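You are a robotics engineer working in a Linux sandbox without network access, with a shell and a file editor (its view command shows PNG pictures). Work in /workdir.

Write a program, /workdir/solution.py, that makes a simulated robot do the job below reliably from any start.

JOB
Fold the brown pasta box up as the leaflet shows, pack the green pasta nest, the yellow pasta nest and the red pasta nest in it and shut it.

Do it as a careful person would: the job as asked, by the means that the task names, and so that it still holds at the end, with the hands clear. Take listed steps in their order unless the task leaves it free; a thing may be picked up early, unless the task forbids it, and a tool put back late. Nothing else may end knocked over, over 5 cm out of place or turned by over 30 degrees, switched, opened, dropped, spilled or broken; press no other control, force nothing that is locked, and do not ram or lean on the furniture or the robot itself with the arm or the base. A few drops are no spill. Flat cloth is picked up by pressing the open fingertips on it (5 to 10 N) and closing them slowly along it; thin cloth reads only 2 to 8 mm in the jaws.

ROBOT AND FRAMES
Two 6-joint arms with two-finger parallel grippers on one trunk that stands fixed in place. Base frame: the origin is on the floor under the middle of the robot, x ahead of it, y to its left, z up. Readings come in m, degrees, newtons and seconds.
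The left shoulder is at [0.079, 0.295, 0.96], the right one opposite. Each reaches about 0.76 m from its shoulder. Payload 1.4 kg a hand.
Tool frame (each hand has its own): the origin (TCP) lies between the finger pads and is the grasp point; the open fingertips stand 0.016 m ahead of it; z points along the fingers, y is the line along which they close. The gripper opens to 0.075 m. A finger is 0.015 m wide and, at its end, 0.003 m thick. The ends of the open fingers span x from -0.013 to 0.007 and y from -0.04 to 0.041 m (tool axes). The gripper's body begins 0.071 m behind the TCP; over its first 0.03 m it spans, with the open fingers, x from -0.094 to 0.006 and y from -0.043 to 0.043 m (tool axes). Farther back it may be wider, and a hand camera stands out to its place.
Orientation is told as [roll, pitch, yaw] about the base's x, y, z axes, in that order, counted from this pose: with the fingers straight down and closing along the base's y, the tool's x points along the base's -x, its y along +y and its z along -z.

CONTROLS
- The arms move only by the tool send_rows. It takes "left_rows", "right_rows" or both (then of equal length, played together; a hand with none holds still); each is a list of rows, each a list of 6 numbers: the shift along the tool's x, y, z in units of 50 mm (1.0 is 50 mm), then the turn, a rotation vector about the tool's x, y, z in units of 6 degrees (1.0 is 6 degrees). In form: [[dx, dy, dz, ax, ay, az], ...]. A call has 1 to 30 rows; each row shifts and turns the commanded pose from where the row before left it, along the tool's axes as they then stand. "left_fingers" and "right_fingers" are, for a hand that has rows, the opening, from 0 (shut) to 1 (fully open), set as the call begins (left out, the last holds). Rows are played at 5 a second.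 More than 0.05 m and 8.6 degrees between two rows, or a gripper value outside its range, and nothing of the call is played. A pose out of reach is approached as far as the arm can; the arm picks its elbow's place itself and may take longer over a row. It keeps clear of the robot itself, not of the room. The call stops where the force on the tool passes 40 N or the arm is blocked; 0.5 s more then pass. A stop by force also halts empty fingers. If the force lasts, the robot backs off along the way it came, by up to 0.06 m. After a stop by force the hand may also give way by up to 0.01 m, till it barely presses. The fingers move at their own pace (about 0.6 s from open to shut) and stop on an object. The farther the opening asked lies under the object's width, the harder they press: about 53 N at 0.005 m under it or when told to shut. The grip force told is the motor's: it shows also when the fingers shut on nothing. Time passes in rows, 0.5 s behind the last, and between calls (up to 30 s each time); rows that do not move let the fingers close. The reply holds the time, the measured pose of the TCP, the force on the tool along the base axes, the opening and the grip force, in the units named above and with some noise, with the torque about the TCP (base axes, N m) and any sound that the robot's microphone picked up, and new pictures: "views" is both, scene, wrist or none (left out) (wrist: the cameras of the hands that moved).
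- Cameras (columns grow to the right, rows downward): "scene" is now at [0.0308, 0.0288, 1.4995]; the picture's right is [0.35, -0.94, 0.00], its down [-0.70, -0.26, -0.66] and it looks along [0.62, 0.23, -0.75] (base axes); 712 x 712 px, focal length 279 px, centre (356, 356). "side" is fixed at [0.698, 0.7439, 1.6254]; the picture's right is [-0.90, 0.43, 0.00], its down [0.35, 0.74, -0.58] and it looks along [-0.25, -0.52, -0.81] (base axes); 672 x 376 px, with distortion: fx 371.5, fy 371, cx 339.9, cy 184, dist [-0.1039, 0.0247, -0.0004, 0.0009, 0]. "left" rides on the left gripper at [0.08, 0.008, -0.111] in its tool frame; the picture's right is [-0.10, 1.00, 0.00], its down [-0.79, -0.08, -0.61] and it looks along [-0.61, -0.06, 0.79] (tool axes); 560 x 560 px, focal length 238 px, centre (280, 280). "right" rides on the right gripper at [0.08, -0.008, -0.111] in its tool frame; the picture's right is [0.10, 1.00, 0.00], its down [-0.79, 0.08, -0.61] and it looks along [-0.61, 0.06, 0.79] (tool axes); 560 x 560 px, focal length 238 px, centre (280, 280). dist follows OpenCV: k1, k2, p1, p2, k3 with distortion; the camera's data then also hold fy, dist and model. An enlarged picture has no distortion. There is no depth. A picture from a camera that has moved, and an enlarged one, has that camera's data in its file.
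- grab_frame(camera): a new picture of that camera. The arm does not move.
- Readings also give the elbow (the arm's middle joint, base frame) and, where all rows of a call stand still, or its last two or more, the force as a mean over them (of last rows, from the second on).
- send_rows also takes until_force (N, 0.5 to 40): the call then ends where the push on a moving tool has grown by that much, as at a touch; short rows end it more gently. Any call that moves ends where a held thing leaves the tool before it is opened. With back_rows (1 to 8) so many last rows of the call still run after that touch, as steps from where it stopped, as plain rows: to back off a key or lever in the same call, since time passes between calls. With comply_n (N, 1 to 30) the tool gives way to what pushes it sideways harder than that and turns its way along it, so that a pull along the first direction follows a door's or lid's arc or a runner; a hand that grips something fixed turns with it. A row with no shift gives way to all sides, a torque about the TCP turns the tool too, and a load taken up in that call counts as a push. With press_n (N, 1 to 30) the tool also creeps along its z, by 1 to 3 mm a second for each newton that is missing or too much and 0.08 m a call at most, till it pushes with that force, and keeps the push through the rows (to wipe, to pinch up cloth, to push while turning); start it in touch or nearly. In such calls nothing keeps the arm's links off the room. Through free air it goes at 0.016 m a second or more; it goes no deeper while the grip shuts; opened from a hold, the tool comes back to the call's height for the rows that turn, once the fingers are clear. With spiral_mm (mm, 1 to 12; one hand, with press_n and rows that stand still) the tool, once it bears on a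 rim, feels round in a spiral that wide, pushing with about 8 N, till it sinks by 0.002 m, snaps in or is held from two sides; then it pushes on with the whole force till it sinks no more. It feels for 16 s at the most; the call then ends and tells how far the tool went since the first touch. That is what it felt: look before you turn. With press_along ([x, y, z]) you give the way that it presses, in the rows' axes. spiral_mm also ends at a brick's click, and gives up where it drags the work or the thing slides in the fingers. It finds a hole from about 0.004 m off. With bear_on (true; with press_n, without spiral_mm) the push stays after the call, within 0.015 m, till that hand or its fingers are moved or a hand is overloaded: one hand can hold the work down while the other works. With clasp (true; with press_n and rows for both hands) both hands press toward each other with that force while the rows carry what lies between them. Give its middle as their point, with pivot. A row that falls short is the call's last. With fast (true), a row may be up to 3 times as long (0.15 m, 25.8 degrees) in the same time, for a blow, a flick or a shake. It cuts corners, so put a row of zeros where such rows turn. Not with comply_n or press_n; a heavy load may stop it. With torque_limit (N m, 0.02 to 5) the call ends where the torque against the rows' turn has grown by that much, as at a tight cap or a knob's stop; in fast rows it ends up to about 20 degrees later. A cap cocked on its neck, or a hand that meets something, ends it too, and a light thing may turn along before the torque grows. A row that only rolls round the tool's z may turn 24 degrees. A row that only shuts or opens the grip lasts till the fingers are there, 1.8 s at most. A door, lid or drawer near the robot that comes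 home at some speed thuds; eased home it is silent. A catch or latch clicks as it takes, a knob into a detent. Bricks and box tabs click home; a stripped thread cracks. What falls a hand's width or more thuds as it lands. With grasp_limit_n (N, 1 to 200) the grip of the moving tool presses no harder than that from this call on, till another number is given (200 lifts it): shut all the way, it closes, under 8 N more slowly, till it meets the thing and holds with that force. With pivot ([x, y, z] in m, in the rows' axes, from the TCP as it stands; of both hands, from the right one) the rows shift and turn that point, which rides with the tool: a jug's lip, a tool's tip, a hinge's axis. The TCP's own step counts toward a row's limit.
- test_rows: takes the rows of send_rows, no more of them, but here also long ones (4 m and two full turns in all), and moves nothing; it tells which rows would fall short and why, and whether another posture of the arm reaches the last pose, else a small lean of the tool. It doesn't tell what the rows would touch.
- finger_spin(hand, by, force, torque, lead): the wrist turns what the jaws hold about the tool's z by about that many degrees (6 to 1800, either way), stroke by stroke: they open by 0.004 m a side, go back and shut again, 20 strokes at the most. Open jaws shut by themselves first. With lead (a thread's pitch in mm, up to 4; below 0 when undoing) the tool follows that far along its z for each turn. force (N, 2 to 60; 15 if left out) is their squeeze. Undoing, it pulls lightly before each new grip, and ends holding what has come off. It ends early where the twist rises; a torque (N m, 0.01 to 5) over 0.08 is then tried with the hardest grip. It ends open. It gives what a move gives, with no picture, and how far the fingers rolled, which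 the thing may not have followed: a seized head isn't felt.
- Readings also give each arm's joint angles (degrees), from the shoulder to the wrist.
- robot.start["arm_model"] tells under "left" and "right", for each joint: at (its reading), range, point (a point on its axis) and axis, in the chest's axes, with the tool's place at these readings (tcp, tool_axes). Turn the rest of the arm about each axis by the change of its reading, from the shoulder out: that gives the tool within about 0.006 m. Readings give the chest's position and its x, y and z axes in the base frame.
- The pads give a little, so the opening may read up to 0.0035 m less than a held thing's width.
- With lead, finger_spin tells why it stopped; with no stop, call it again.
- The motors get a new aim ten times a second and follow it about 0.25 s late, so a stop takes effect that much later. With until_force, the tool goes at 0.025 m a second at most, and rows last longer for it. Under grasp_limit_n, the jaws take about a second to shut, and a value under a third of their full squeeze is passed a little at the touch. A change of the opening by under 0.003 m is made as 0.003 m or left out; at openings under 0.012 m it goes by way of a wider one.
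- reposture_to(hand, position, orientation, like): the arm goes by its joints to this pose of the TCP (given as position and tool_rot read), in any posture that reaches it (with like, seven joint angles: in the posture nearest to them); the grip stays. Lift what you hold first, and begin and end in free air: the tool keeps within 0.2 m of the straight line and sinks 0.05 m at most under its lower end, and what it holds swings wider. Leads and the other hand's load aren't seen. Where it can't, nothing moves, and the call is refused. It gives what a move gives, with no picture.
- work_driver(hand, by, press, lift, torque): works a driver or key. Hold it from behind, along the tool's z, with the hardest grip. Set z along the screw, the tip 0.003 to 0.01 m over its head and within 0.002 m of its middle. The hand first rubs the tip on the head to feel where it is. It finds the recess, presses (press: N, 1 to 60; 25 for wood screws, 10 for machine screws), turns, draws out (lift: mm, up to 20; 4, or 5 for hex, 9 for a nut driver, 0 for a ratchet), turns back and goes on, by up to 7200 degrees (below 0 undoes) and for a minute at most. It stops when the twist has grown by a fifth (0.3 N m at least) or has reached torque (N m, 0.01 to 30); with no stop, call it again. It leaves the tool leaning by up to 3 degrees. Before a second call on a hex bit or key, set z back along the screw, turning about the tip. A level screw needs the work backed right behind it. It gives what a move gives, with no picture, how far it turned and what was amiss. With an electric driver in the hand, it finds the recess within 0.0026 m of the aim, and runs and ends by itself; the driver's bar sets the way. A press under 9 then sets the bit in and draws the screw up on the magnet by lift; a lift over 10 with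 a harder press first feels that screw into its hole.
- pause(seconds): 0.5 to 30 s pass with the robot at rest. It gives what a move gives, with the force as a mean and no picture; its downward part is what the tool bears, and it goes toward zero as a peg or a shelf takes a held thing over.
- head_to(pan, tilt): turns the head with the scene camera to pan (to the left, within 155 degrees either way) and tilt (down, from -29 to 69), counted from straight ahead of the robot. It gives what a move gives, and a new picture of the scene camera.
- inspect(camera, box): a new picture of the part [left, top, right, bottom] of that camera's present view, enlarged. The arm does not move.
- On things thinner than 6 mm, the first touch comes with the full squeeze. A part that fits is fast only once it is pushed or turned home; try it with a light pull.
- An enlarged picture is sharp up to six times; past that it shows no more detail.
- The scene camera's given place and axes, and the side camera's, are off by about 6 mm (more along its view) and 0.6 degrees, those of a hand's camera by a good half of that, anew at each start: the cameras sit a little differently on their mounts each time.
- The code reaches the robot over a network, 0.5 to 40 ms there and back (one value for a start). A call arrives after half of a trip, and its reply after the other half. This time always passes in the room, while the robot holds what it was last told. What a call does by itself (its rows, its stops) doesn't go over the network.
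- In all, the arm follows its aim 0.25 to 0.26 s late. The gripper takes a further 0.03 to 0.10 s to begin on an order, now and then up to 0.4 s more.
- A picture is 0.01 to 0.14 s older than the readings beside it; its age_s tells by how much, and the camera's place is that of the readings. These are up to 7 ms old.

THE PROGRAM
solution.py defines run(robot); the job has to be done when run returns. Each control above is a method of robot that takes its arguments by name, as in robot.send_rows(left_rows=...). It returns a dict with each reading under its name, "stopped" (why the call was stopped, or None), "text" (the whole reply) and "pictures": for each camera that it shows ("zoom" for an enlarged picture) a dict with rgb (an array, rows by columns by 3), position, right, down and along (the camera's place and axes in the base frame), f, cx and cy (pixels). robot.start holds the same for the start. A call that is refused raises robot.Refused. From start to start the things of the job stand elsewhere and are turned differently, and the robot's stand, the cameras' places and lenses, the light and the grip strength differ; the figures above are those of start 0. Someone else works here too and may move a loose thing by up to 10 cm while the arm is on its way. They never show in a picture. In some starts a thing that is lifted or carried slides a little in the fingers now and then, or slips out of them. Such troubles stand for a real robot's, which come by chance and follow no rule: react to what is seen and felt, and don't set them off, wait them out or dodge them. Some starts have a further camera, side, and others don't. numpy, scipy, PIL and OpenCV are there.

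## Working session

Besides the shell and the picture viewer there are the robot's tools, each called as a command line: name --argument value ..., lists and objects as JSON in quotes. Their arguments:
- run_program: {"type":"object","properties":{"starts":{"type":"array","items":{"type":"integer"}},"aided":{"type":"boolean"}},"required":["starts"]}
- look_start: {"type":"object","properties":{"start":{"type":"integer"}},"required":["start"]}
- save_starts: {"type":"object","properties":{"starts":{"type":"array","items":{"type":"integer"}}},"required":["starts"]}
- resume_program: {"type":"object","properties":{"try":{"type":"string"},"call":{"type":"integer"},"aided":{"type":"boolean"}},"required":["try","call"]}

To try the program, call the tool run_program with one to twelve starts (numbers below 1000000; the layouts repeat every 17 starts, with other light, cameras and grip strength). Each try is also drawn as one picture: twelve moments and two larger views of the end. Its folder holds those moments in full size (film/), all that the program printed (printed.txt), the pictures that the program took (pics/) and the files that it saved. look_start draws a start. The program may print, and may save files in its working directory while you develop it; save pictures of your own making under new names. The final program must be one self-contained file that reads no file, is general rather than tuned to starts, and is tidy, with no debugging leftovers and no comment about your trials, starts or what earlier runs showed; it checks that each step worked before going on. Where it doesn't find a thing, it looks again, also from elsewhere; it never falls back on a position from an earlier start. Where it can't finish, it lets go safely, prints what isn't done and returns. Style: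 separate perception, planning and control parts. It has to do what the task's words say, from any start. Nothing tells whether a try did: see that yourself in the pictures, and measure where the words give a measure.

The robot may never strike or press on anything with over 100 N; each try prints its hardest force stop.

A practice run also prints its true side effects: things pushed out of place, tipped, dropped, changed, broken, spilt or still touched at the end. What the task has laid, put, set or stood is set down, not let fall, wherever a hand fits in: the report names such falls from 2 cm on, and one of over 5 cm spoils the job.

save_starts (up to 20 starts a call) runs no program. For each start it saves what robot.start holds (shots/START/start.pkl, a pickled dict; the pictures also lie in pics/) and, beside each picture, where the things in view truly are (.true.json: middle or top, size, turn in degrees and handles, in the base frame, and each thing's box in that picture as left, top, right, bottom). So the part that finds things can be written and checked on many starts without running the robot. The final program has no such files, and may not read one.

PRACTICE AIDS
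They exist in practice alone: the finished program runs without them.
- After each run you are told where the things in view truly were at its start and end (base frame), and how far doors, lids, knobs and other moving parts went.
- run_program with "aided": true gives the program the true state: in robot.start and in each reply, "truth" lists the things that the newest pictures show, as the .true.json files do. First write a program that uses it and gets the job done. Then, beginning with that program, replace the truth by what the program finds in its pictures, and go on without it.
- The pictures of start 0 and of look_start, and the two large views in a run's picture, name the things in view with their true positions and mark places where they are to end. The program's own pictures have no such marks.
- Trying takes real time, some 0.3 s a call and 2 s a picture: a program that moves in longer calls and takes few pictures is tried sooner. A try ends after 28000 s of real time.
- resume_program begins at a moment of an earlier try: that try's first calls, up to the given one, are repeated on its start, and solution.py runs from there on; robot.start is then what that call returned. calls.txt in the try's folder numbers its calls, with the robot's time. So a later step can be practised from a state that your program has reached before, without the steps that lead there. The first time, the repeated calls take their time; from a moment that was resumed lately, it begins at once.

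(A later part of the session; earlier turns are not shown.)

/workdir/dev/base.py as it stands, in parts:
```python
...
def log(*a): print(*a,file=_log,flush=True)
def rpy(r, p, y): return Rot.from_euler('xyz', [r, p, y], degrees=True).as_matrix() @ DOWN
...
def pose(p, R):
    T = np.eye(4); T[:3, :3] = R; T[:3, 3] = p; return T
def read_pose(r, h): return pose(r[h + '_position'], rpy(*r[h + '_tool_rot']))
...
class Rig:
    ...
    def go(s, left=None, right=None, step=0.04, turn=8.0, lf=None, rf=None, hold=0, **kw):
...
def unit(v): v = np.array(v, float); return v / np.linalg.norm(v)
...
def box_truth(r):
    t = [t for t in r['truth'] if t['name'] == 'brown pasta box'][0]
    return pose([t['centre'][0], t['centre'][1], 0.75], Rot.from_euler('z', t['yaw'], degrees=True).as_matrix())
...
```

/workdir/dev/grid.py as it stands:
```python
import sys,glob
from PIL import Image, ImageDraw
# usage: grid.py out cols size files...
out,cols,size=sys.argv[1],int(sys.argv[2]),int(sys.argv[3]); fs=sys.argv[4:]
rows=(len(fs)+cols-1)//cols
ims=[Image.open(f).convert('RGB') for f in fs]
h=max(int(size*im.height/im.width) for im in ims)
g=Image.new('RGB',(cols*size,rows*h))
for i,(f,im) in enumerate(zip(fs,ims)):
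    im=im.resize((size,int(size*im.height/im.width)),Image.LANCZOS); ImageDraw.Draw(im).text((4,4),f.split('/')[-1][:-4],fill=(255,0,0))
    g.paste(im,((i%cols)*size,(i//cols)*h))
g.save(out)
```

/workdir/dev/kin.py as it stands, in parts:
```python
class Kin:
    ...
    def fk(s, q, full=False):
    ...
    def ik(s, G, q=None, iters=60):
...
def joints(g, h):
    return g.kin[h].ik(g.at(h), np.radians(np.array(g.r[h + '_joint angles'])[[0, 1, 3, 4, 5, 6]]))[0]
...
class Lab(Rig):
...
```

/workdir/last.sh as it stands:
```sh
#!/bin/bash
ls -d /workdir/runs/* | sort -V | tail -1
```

View /tmp/a.png

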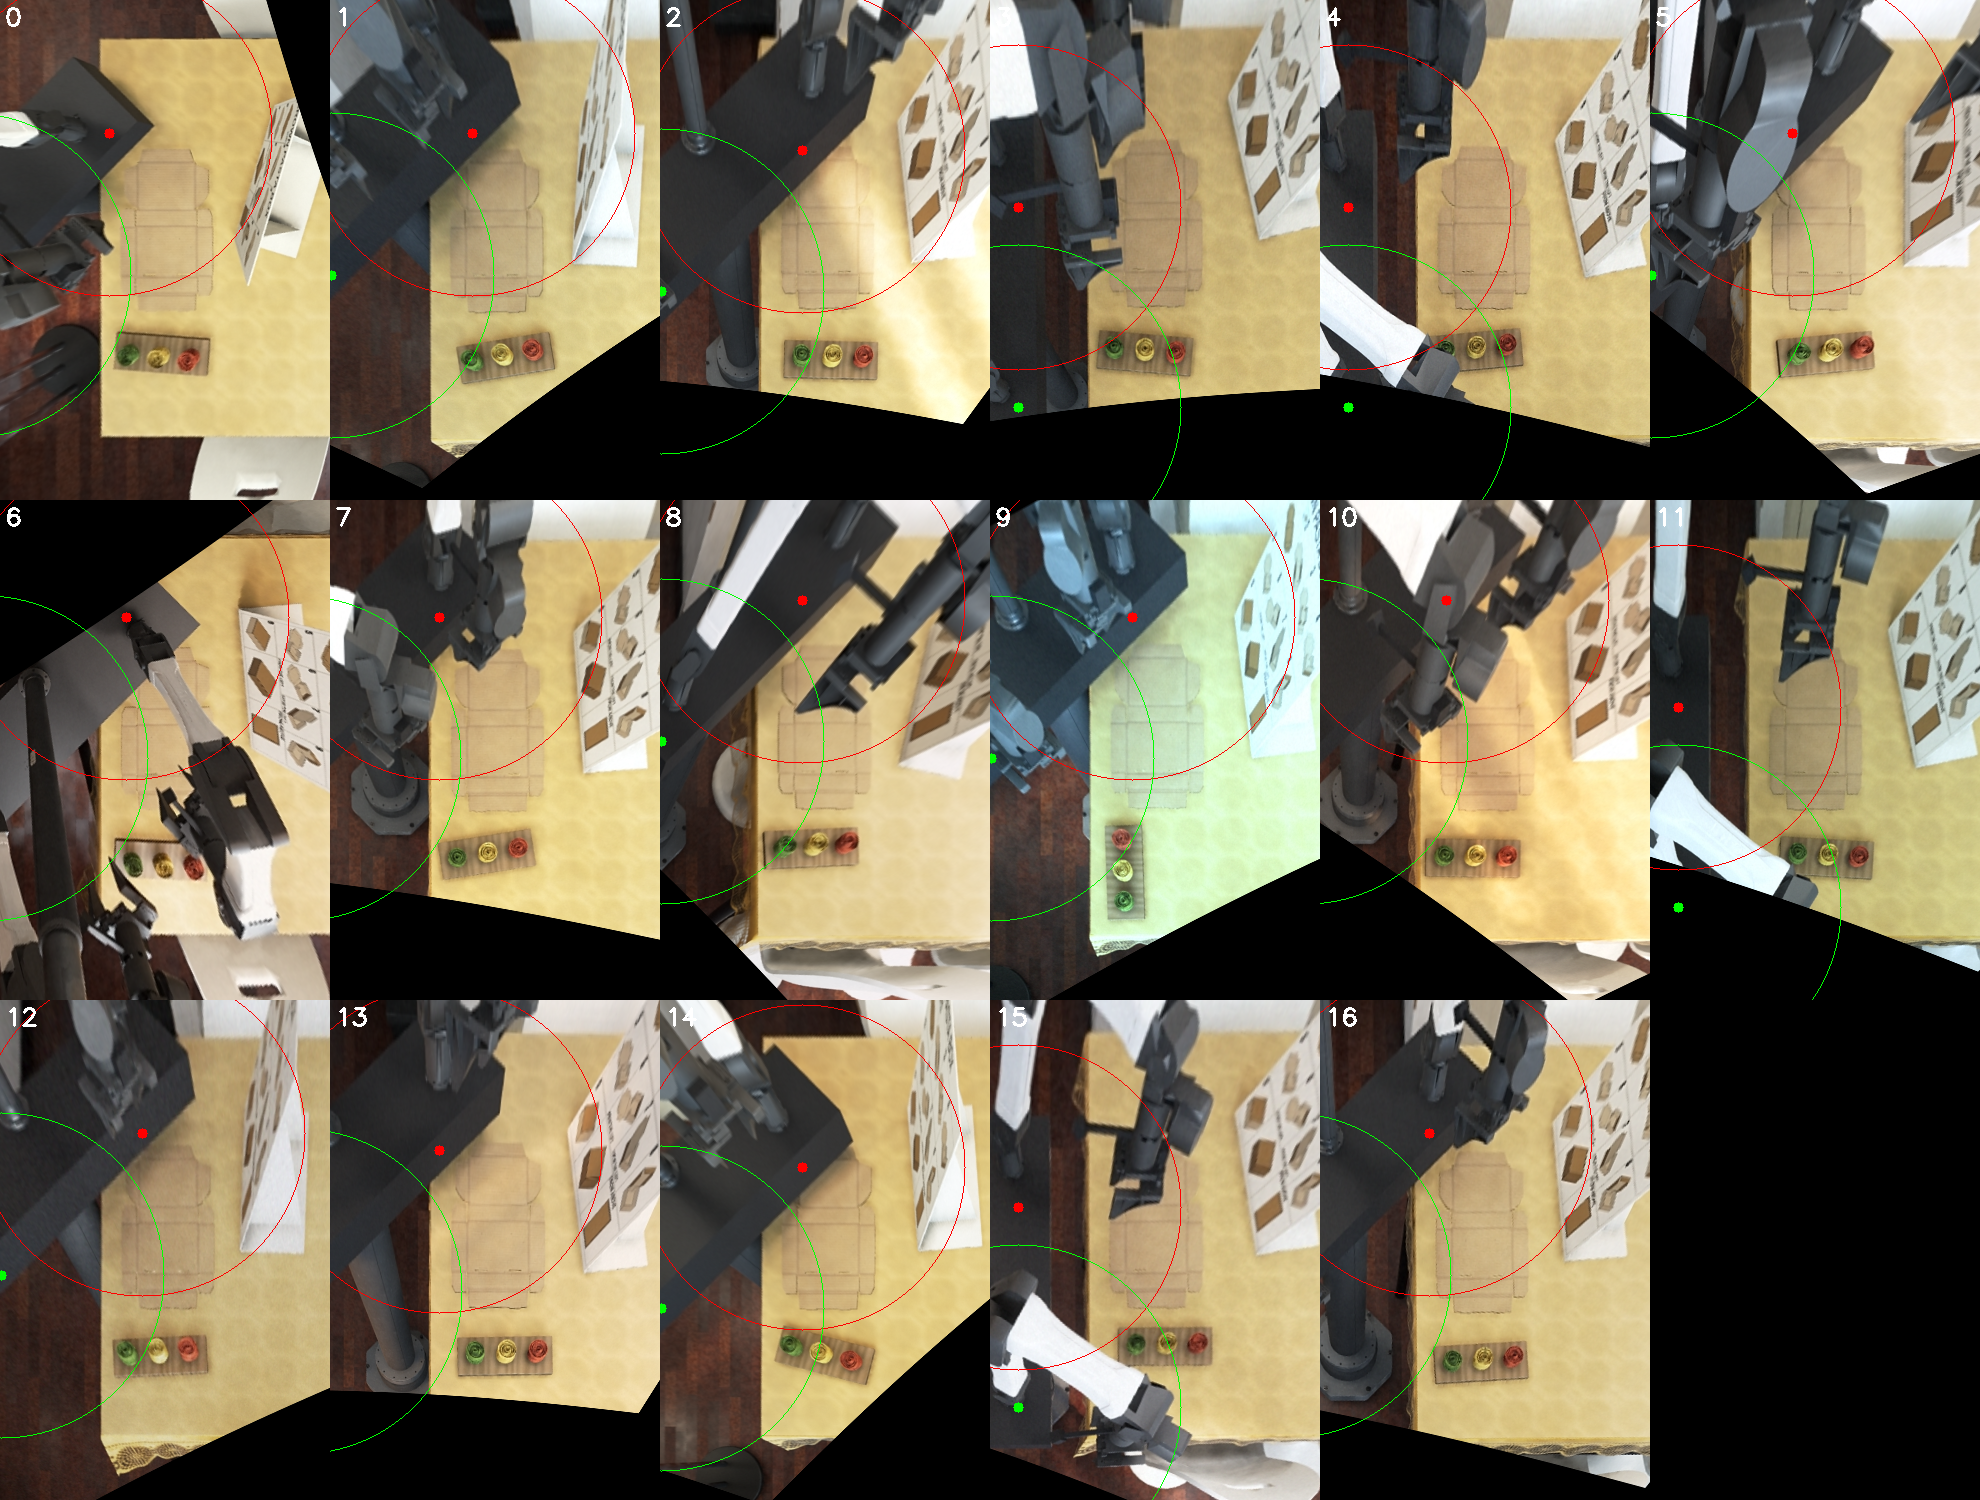

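```bash
cd /workdir
cat > /tmp/t.py <<'EOF'
exec(open('dev/base.py').read())
import cv2
from PIL import Image
def load(f):
    p={k:(np.array(v) if isinstance(v,list) else v) for k,v in json.load(open(f+'.json')).items()}; p['rgb']=np.array(Image.open(f+'.png').convert('RGB')); return p
def proj(p,X):
    d=X-p['position']; z=d@p['along']; x=d@p['right']/z; y=d@p['down']/z
    return p['cx']+p['f']*x-0.5, p['cy']+p['f']*y-0.5
p=load('runs/002_start3/pics/009_zoom')
ys,xs=np.meshgrid(np.arange(-0.21,0.33,0.0003),np.arange(-0.16,0.16,0.0003))
X=np.stack([xs+0.476,ys+0.171,0*xs+0.753],-1)
u,v=proj(p,X); im=cv2.remap(p['rgb'],u.astype('f4'),v.astype('f4'),cv2.INTER_CUBIC)
for k in (10,11):
    q=load(f'runs/002_start3/pics/0{k}_zoom'); u,v=proj(q,X); ok=(u>2)&(u<709)&(v>2)&(v<709)
    im[ok]=cv2.remap(q['rgb'],u.astype('f4'),v.astype('f4'),cv2.INTER_CUBIC)[ok]
Image.fromarray(im).save('/tmp/a.png'); print(im.shape)
EOF
python3 /tmp/t.py
```

```text
(1067, 1801, 3)
```

View /tmp/a.png

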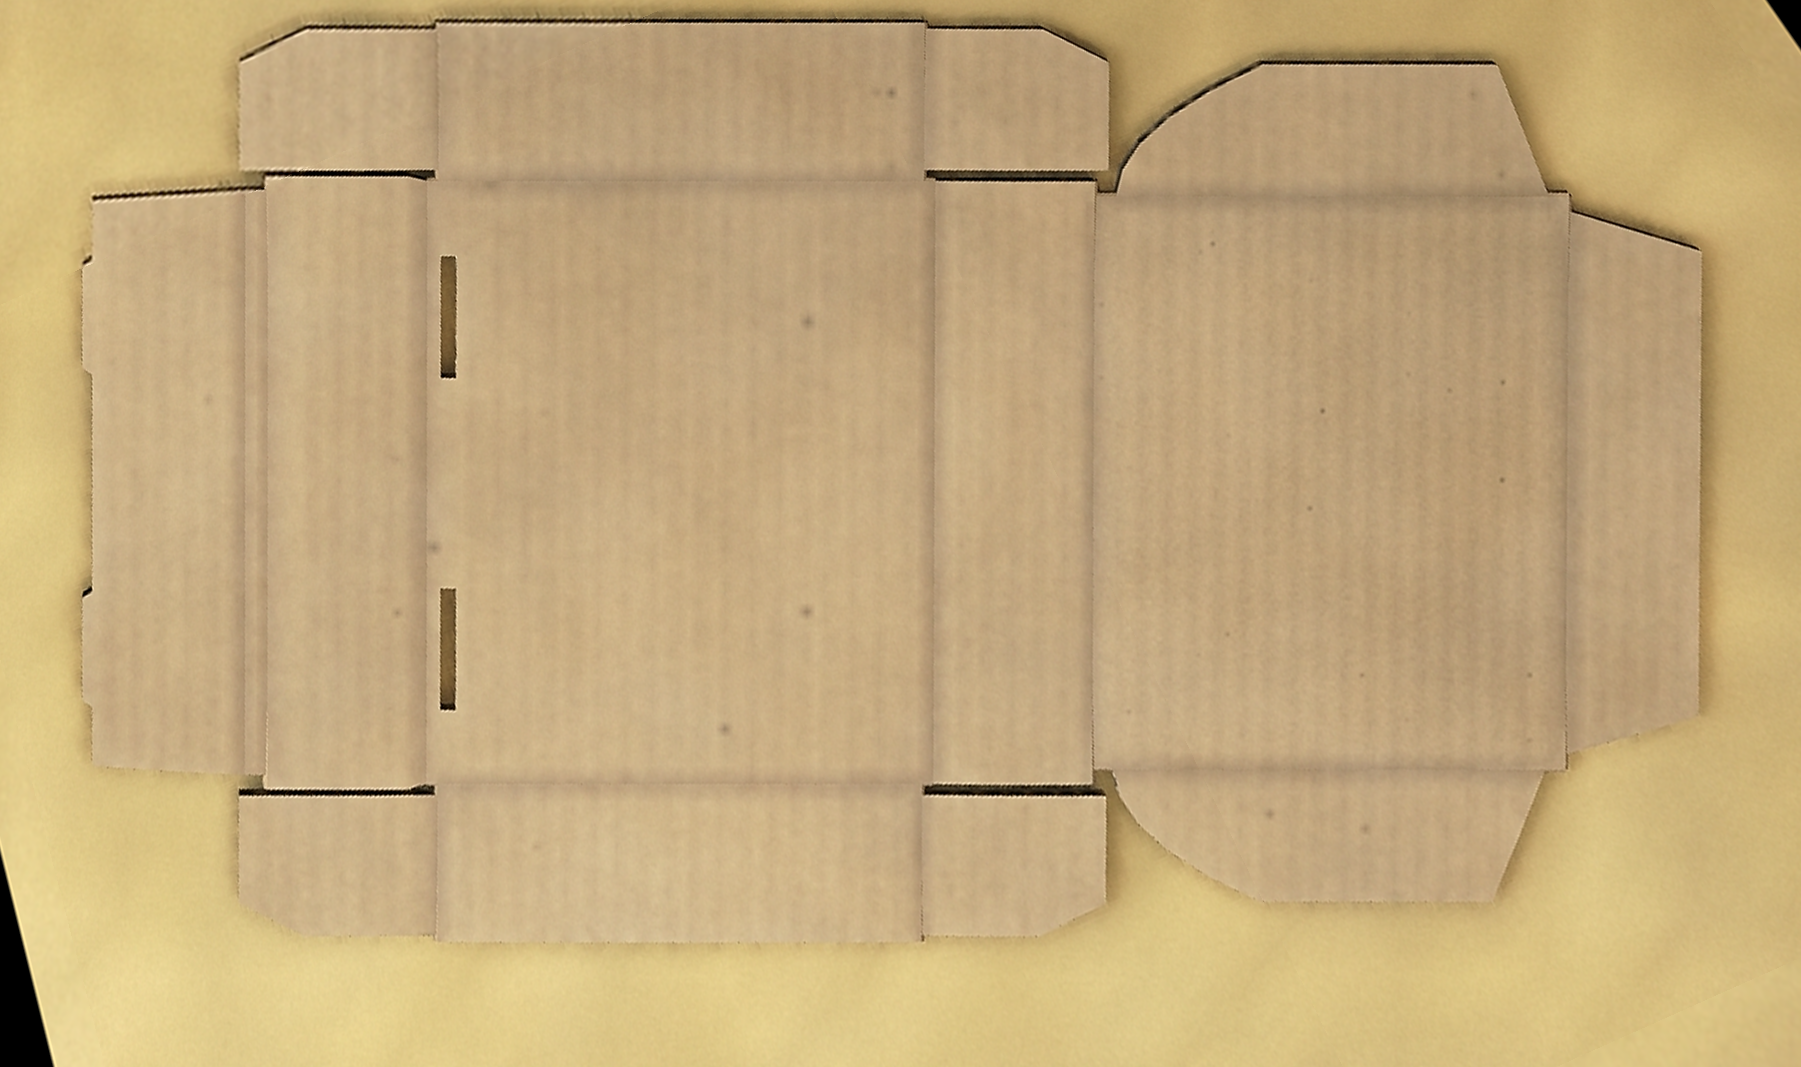

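```bash
cd /workdir
cat > dev/e1.py <<'EOF'
def run(robot):
    g=Lab(robot); B=g.B=box_truth(robot.start)
    rng=np.random.default_rng(1); data=[]
    park={'left':pose([0.3,0.33,1.0],rpy(0,0,0)),'right':pose([0.3,-0.35,1.0],rpy(0,0,0))}
    for h,o,n in (('left','right',18),('right','left',12)):
        g.go(**{o:park[o]},lf=1,rf=1)
        base=np.array([0.06,0.3 if h=='left' else -0.3]); i=0
        while i<n:
            p=(B@[rng.uniform(-0.1,0.1),rng.uniform(-0.1,0.1),rng.uniform(0.05,0.17),1])[:3]
            az=np.degrees(np.arctan2(p[1]-base[1],p[0]-base[0]))
            Rz=lambda a:Rot.from_euler('z',a,degrees=True).as_matrix()
            R=Rz(az)@rpy(rng.uniform(-35,35),rng.uniform(-45,15),0)@Rz(rng.uniform(-100,100))
            T=pose(p,R); k=g.kin[h]; q,e=k.ik(T,joints(g,h))
            cam=(T@[0.08,0,-0.111,1])[:3]; d=R@[-0.2,0,0.98]; hit=np.linalg.inv(B)@[*(cam+d*(0.75-cam[2])/d[2]),1]
            if e>1e-4 or np.min(np.minimum(q-k.lim[:,0],k.lim[:,1]-q))<0.12 or q[2]<0.45 or abs(hit[0])>0.1 or abs(hit[1])>0.13 or cam[0]<0.25: continue
            q0=joints(g,h)
            way=[k.fk(q0+(q-q0)*s) for s in (0.25,0.5,0.75,1)]
            if min(w[2,3] for w in way)<0.79: continue
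            ok=g.go(**{h:way},hold=2,views='wrist'); i+=1
            data.append((h,{k:v for k,v in g.r.items() if k!='truth'}))
        g.go(**{h:pose(g.cmd[h][:3,3]*[1,1,0]+[0,0,0.95],g.cmd[h][:3,:3])})
    pickle.dump((B,robot.start,data),open('data.pkl','wb'))
EOF
cat dev/base.py dev/kin.py dev/e1.py > solution.py
```

```text
(no output)
```

run_program --starts '[9]' --aided true

```text
start 9: the program ran to its end; ended at 110 s after 34 calls; force stops 0; side effects: none; picture: runs/012_start9/film.png
truly, at the start (base frame, m): brown pasta box middle [0.392, 0.069, 0.751], turned 45.0 degrees; green pasta nest middle [0.655, -0.325, 0.771], turned 47.0 degrees; brown pasta box inside top [0.391, 0.07, 0.753], turned 45.0 degrees; yellow pasta nest middle [0.589, -0.264, 0.771], turned 97.0 degrees; red pasta nest middle [0.523, -0.202, 0.771], turned 147.0 degrees; brown pasta box left back ear middle [0.24, 0.058, 0.751], turned to 0.0 degrees (shut 90.0, open 0.0); brown pasta box left side middle [0.31, -0.013, 0.751], turned to 0.0 degrees (shut 90.0, open 0.0); brown pasta box back wall middle [0.321, 0.14, 0.751], turned to -0.0 degrees (shut 90.0, open 0.0); brown pasta box left lid wing middle [0.177, 0.135, 0.751], turned to 0.0 degrees (shut 90.0, open 0.0); brown pasta box lid middle [0.253, 0.208, 0.751], turned to 0.0 degrees (shut 90.0, open 0.0); brown pasta box left front ear middle [0.383, -0.085, 0.751], turned to -0.0 degrees (shut 90.0, open 0.0); brown pasta box front wall middle [0.464, -0.002, 0.751], turned to -0.0 degrees (shut 90.0, open 0.0); pasta board middle [0.589, -0.264, 0.754], turned 47.0 degrees; brown pasta box right back ear middle [0.403, 0.221, 0.751], turned to 0.0 degrees (shut 90.0, open 0.0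); brown pasta box wall top middle [0.483, -0.022, 0.751], turned to -0.0 degrees (shut 90.0, open 0.0); brown pasta box lid flap middle [0.189, 0.272, 0.751], turned to 0.0 degrees (shut 90.0, open 0.0)
truly, at the end (base frame, m): brown pasta box middle [0.392, 0.069, 0.751], turned 45.0 degrees; green pasta nest middle [0.655, -0.325, 0.771], turned 47.0 degrees; brown pasta box inside top [0.391, 0.07, 0.753], turned 45.0 degrees; yellow pasta nest middle [0.589, -0.264, 0.771], turned 97.0 degrees; red pasta nest middle [0.523, -0.202, 0.771], turned 147.0 degrees; brown pasta box left front ear middle [0.383, -0.085, 0.751], turned to -0.0 degrees (shut 90.0, open 0.0); brown pasta box left side middle [0.31, -0.013, 0.751], turned to 0.0 degrees (shut 90.0, open 0.0); brown pasta box front wall middle [0.464, -0.002, 0.751], turned to -0.0 degrees (shut 90.0, open 0.0); brown pasta box wall top middle [0.483, -0.022, 0.751], turned to -0.0 degrees (shut 90.0, open 0.0); brown pasta box inner wall middle [0.502, -0.041, 0.751], turned to 0.0 degrees (shut 90.0, open 0.0); brown pasta box left back ear middle [0.24, 0.058, 0.751], turned to 0.0 degrees (shut 90.0, open 0.0); brown pasta box back wall middle [0.321, 0.14, 0.751], turned to -0.0 degrees (shut 90.0, open 0.0); brown pasta box right lid wing middle [0.326, 0.284, 0.751], turned to 0.0 degrees (shut 90.0, open 0.0); brown pasta box right front ear middle [0.546, 0.078, 0.751], turned to -0.0 degrees (shut 90.0, open 0.0); brown pasta box right side middle [0.474, 0.151, 0.751], turned to 0.0 degrees (shut 90.0, open 0.0); brown pasta box lid flap middle [0.189, 0.272, 0.751], turned to 0.0 degrees (shut 90.0, open 0.0)
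truly, parts that move: brown pasta box left back ear turns from 90 (shut) to 0 (open) degrees: 0 at the start, 0 to 0 on the way, 0 at the end; brown pasta box left side turns from 90 (shut) to 0 (open) degrees: 0 at the start, 0 to 0 on the way, 0 at the end; brown pasta box back wall turns from 90 (shut) to 0 (open) degrees: -0 at the start, -0 to -0 on the way, -0 at the end; brown pasta box left lid wing turns from 90 (shut) to 0 (open) degrees: 0 at the start, 0 to 0 on the way, 0 at the end; brown pasta box lid turns from 90 (shut) to 0 (open) degrees: 0 at the start, 0 to 0 on the way, 0 at the end; brown pasta box left front ear turns from 90 (shut) to 0 (open) degrees: -0 at the start, -0 to -0 on the way, -0 at the end; brown pasta box front wall turns from 90 (shut) to 0 (open) degrees: -0 at the start, -0 to -0 on the way, -0 at the end; brown pasta box right back ear turns from 90 (shut) to 0 (open) degrees: 0 at the start, 0 to 0 on the way, 0 at the end
```

```bash
cd /workdir; d=$(./last.sh); echo $d; cat $d/log.txt | cut -c1-260; python3 dev/grid.py /tmp/a.png 4 400 $(ls $d/pics/*left.png | sed -n '2,9p') $(ls $d/pics/*right.png | sed -n '2,5p')
```

```text
/workdir/runs/012_start9
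```

View /tmp/a.png

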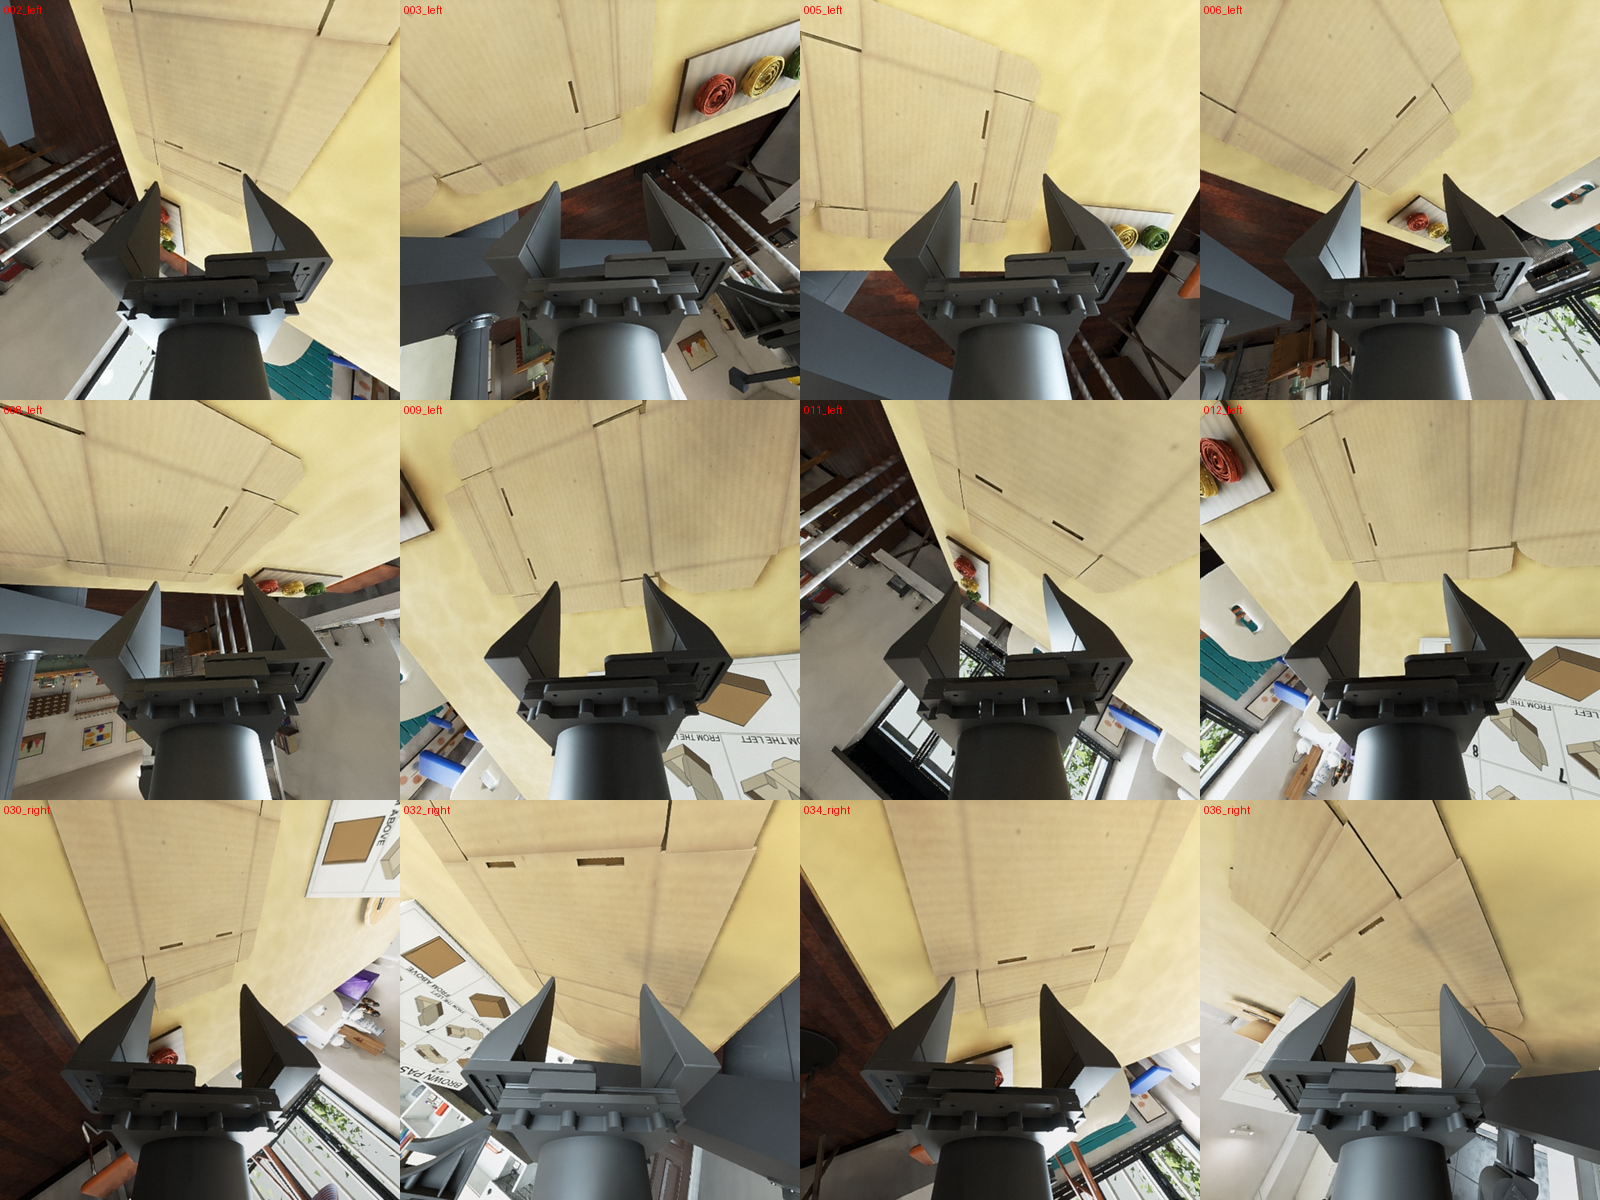

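```bash
cd /workdir; cat > dev/vis0.py <<'EOF'
import cv2
TH = 0.0026
def cam_pose(p): return pose(p['position'], np.c_[p['right'], p['down'], p['along']])
def ortho(T):
    U, _, V = np.linalg.svd(T[:3, :3]); return pose(T[:3, 3], U @ V)
def project(p, C, X):
    d = (X - C[:3, 3]) @ C[:3, :3]; z = np.maximum(d[..., 2:], 1e-3)
    return p['f'] * d[..., :2] / z + [p['cx'] - 0.5, p['cy'] - 0.5]
def twist(v): return pose(v[:3], Rot.from_rotvec(v[3:6]).as_matrix())
HALF = [[(85.6, -178), (88.3, -131), (88.3, -126)], [(94.5, -133.5), (127.5, -133.5), (137.5, -113.5), (137.5, -75)], [(139.5, -74), (139.5, 74)],
        [(137.5, 75), (137.5, 109.6), (127.5, 129.6), (97, 129.6)], [(97, 136), (103, 140), (115, 156), (126.3, 176), (126.3, 247.5), (87, 262)], [(81.4, 268.5), (69.7, 308.5), (0, 308.5)],
        [(0, -178), (31, -178)], [(35, -181), (65, -181)], [(69, -178), (85.6, -178)]]
LINES = [[(93.4, -122), (93.4, -80)], [(93, 78), (93, 122)], [(34, -70.3), (66, -70.3)]]
def flat_samples(step=3.0):
    P = []; T = []; N = []; K = []; I = []; i = 0
    for kind, group in ((0, HALF), (1, LINES)):
        for line in group:
            for a, b in zip(line[:-1], line[1:]):
                a = np.array(a, float); b = np.array(b, float); n = max(1, int(np.linalg.norm(b - a) / step)); t = unit(b - a)
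                for s in (1, -1):
                    for k in range(n):
                        q = a + (b - a) * (k + 0.5) / n
                        P.append([s * q[0] / 1000, q[1] / 1000, TH]); T.append([s * t[0], t[1], 0]); N.append([s * t[1], -t[0], 0]); K.append(kind); I.append(i)
                i += 1
    return [np.array(v) for v in (P, T, N, K, I)]
def features(rgb):
    L = np.log(rgb.astype('f4') + 12)
    return np.dstack([L @ np.array([0.4, 0.5, 0.1], 'f4'), L @ np.array([-0.7, 1.7, -1.0], 'f4')])
def profiles(F, uv, n, reach, sub=0.5):
    k = np.arange(-reach - 4, reach + 4.01, sub); t = n[:, ::-1] * [1, -1]; out = 0
    for s in (-1.5, -0.5, 0.5, 1.5):
        q = (uv[:, None] + k[None, :, None] * n[:, None] + s * t[:, None]).astype('f4')
        out = out + cv2.remap(F, q[..., 0], q[..., 1], cv2.INTER_LINEAR, borderMode=cv2.BORDER_REPLICATE) / 4
    return k, out
from scipy.ndimage import gaussian_filter1d as gf
def fit_flat(p, B, C, sigmas=((12, 8, 5), (4, 3, 2), (2, 1.5, 1, 1)), draw=False):
    P, T, N, K, I = flat_samples(); F = features(p['rgb']); H, W = F.shape[:2]
    P = P @ B[:3, :3].T + B[:3, 3]; T = T @ B[:3, :3].T; N = N @ B[:3, :3].T
    C0 = C.copy()
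    for sig in sigmas:
        facing = ((C[:3, 3] - P) * N).sum(1) > 0
        X = P - np.outer(facing & (K == 0), [0, 0, TH / 2])
        uv = project(p, C, X); t = project(p, C, X + 1e-4 * T) - uv; t /= np.linalg.norm(t, axis=1)[:, None] + 1e-12
        n = t[:, ::-1] * [1, -1]; n *= np.sign(((project(p, C, X + 1e-4 * N) - uv) * n).sum(1))[:, None]
        ok = (uv > 3).all(1) & (uv[:, 0] < W - 4) & (uv[:, 1] < H - 4) & ((X - C[:3, 3]) @ C[:3, 2] > 0.03)
        k, pr = profiles(F, uv, n, int(2.5 * sig[0]) + 2)
        lum = pr[..., 0]
        lit = (gf((lum > np.median(lum[ok]) - 0.45) * 1.0, 2, axis=1, mode='nearest') > 0.5)
        side = np.roll(lit, 10, 1) & np.roll(lit, -10, 1)
        step = np.clip(gf(pr[..., 1], 2.5, axis=1, order=1) * 2.5 * 2.5 / 0.12, 0, 1)
        dark = np.clip((gf(lum, 2.5, axis=1, order=2) * 2.5 ** 2 / 0.06), 0, None); dark = dark / (1 + dark)
        S = (step * (K == 0)[:, None] + 1.5 * dark * (facing | (K == 1))[:, None]) ** 3 * side * ok[:, None]
        J = np.stack([((project(p, C @ twist(e * 1e-5), X) - uv) * n).sum(1) / 1e-5 for e in np.eye(6)], 1)
        d = np.zeros(6)
        for s in sig:
            for _ in range(4):
                w = S * np.exp(-0.5 * ((k[None] - (J @ d)[:, None]) / s) ** 2); m = w.sum(1)
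                mean = (w * k).sum(1) / (m + 1e-9); c = m / (m + 0.5)
                A = (J * c[:, None]).T @ J / s ** 2 + np.diag(1 / np.r_[[0.01] * 3, [0.05] * 3] ** 2)
                d = np.linalg.solve(A, (J * c[:, None]).T @ mean / s ** 2)
        res = mean - J @ d; C = C @ twist(d)
    if draw:
        im = p['rgb'].copy()
        for q, cc in zip(project(p, C, X)[ok], c[ok]): cv2.circle(im, (int(round(q[0])), int(round(q[1]))), 1, (0, 0, 255) if cc > 0.5 else (255, 0, 0), -1)
        return C, A, im, (c, res, I, ((project(p, C, X + 1e-3 * N) - project(p, C, X)) * n).sum(1), facing)
    return C, A
EOF
cat > /tmp/t.py <<'EOF'
for f in ('base','kin','vis0'): exec(open(f'dev/{f}.py').read())
from PIL import Image
B,start,data=pickle.load(open('runs/012_start9/data.pkl','rb')); out=[];ims=[];E=[]
for h,r in data:
    p=r['pictures'][h]; C0=ortho(cam_pose(p)); C,A,im,ex=fit_flat(p,B,C0,draw=True); ims.append(im); E.append(ex)
    T=read_pose(r,h); Tt=C@np.linalg.inv(C0)@T; c,res=ex[:2]
    print(h[0],((Tt[:3,3]-T[:3,3])*1000).round(1),Rot.from_matrix(T[:3,:3].T@Tt[:3,:3]).as_rotvec(degrees=True).round(2),int(c.sum()),round(np.sqrt((c*res**2).sum()/c.sum()),2),(np.sqrt(np.diag(np.linalg.inv(A)))[:3]*1000).round(1))
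    out.append((h,{k:v for k,v in r.items() if k!='pictures'},C0,C,A))
pickle.dump(out,open('/tmp/cal.pkl','wb'))
c,res,I,sc,fa=[np.concatenate(v) for v in zip(*E)]
for i in range(I.max()+1):
    m=(I==i)&(c>0.5); print(i,m.sum(),[round(float(np.median(res[m&k]/sc[m&k])),2) if (m&k).sum()>3 else None for k in (fa,~fa)],end='; ')
Image.fromarray(np.vstack([np.hstack([im[:330] for im in ims[k:k+3]]) for k in (0,3,18)])).save('/tmp/a.png')
EOF
python3 /tmp/t.py
```

```text
l [-4.4 -0.4  1.4] [-1.43 -2.83  0.02] 128 0.14 [1.1 0.7 0.6]
l [-4.5 -3.6  9.1] [-3.35  0.25 -0.99] 155 0.15 [1.1 1.3 0.8]
l [-8.8 -6.7  3.1] [-3.01 -1.37 -3.16] 233 0.24 [0.5 0.8 0.3]
l [-7.5 -7.7  5.1] [-2.36 -2.34 -1.79] 175 0.14 [1.3 0.9 0.4]
l [-2.3  1.5  5.2] [-3.22  0.47  0.26] 146 0.19 [0.9 0.6 0.4]
l [-1.6 -0.1  1.8] [ 3.08 -2.24 -0.6 ] 212 0.34 [0.5 0.7 0.3]
l [-5.3  0.4  6.9] [-0.41 -2.64  0.23] 77 0.19 [2.  1.1 0.7]
l [-3.  -3.1  7.2] [ 2.78 -2.26 -1.18] 184 0.26 [1.  0.9 0.5]
l [-3.2  1.7 13. ] [-1.31  0.45 -0.1 ] 86 0.22 [1.7 1.7 0.9]
l [-4.7 -4.3  2.5] [ 0.73 -3.19 -1.54] 155 0.18 [1.3 0.5 0.4]
l [-3.9 -3.8  6.3] [ 1.51 -3.02 -1.14] 161 0.28 [0.7 0.8 0.4]
l [-7.5 -3.8 10.3] [-0.49 -2.94 -1.16] 79 0.1 [1.8 0.9 1.3]
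l [-5.3 -4.1 12.4] [ 3.31 -0.92 -1.61] 71 0.32 [0.7 1.  0.3]
l [-4.3 -9.5  7.8] [ 3.34  0.02 -3.3 ] 72 0.14 [1.4 1.6 0.5]
l [-11.6  -7.    5.4] [-2.89 -1.37 -3.62] 153 0.32 [0.6 0.7 0.3]
l [-5.6 -3.  10. ] [-3.63  0.04 -0.86] 148 0.21 [0.6 0.7 0.3]
l [-2.7 -7.9 -1.5] [ 3.08 -3.02 -2.26] 143 0.19 [0.4 0.6 0.2]
l [-1.2 -1.8  2.2] [ 2.5  -2.56 -1.32] 192 0.24 [0.8 0.6 0.4]
r [ 0.9  0.9 -2.6] [-0.25 -1.55  0.2 ] 128 0.12 [1.6 1.  0.7]
r [ 1.2 -2.4 -2.9] [-0.75  1.88  0.53] 81 0.12 [0.7 0.5 0.3]
r [-0.   1.6 -2.5] [-0.03 -1.43  0.18] 119 0.15 [1.2 0.8 0.7]
r [-1.1 -1.7 -2.8] [0.32 1.64 0.3 ] 181 0.19 [0.3 0.4 0.2]
r [-0.9  0.2 -2.4] [-1.08  1.66  0.36] 235 0.24 [0.8 0.4 0.2]
r [-7.5  1.1 -5.2] [0.6  1.71 0.12] 76 0.47 [0.6 0.5 0.3]
r [-0.4 -0.5 -4.5] [-1.65  1.64  0.47] 128 0.23 [0.6 0.4 0.2]
r [-1.9  0.3 -3.8] [-1.14  1.76  0.3 ] 125 0.16 [0.5 0.4 0.2]
r [-0.7 -1.  -1.9] [-0.95 -1.46 -0.01] 33 0.14 [1.5 4.5 3.2]
r [-4.1  1.8 -7.7] [-0.79  1.74  0.04] 67 0.36 [1.  0.6 0.6]
r [-2.8  1.7 -3.8] [ 1.05 -0.05  0.08] 132 0.34 [0.5 0.4 0.2]
r [-1.4  0.1 -3.7] [ 1.18 -0.05  0.28] 180 0.17 [0.6 0.6 0.2]
0 301 [0.01, 0.06]; 1 24 [0.04, 0.11]; 2 147 [0.24, 0.01]; 3 87 [None, -0.03]; 4 240 [-0.01, -0.04]; 5 1088 [-0.01, -0.02]; 6 104 [0.0, -0.08]; 7 64 [None, -0.13]; 8 126 [0.26, 0.15]; 9 40 [0.25, 0.44]; 10 100 [0.39, 0.52]; 11 76 [0.18, 0.31]; 12 110 [0.28, -0.04]; 13 16 [None, -0.27]; 14 5 [None, 0.04]; 15 0 [None, None]; 16 125 [None, -0.09]; 17 124 [None, -0.09]; 18 77 [None, -0.07]; 19 618 [0.09, 0.26]; 20 451 [-0.07, -0.1]; 21 518 [0.02, 0.0]; 
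```

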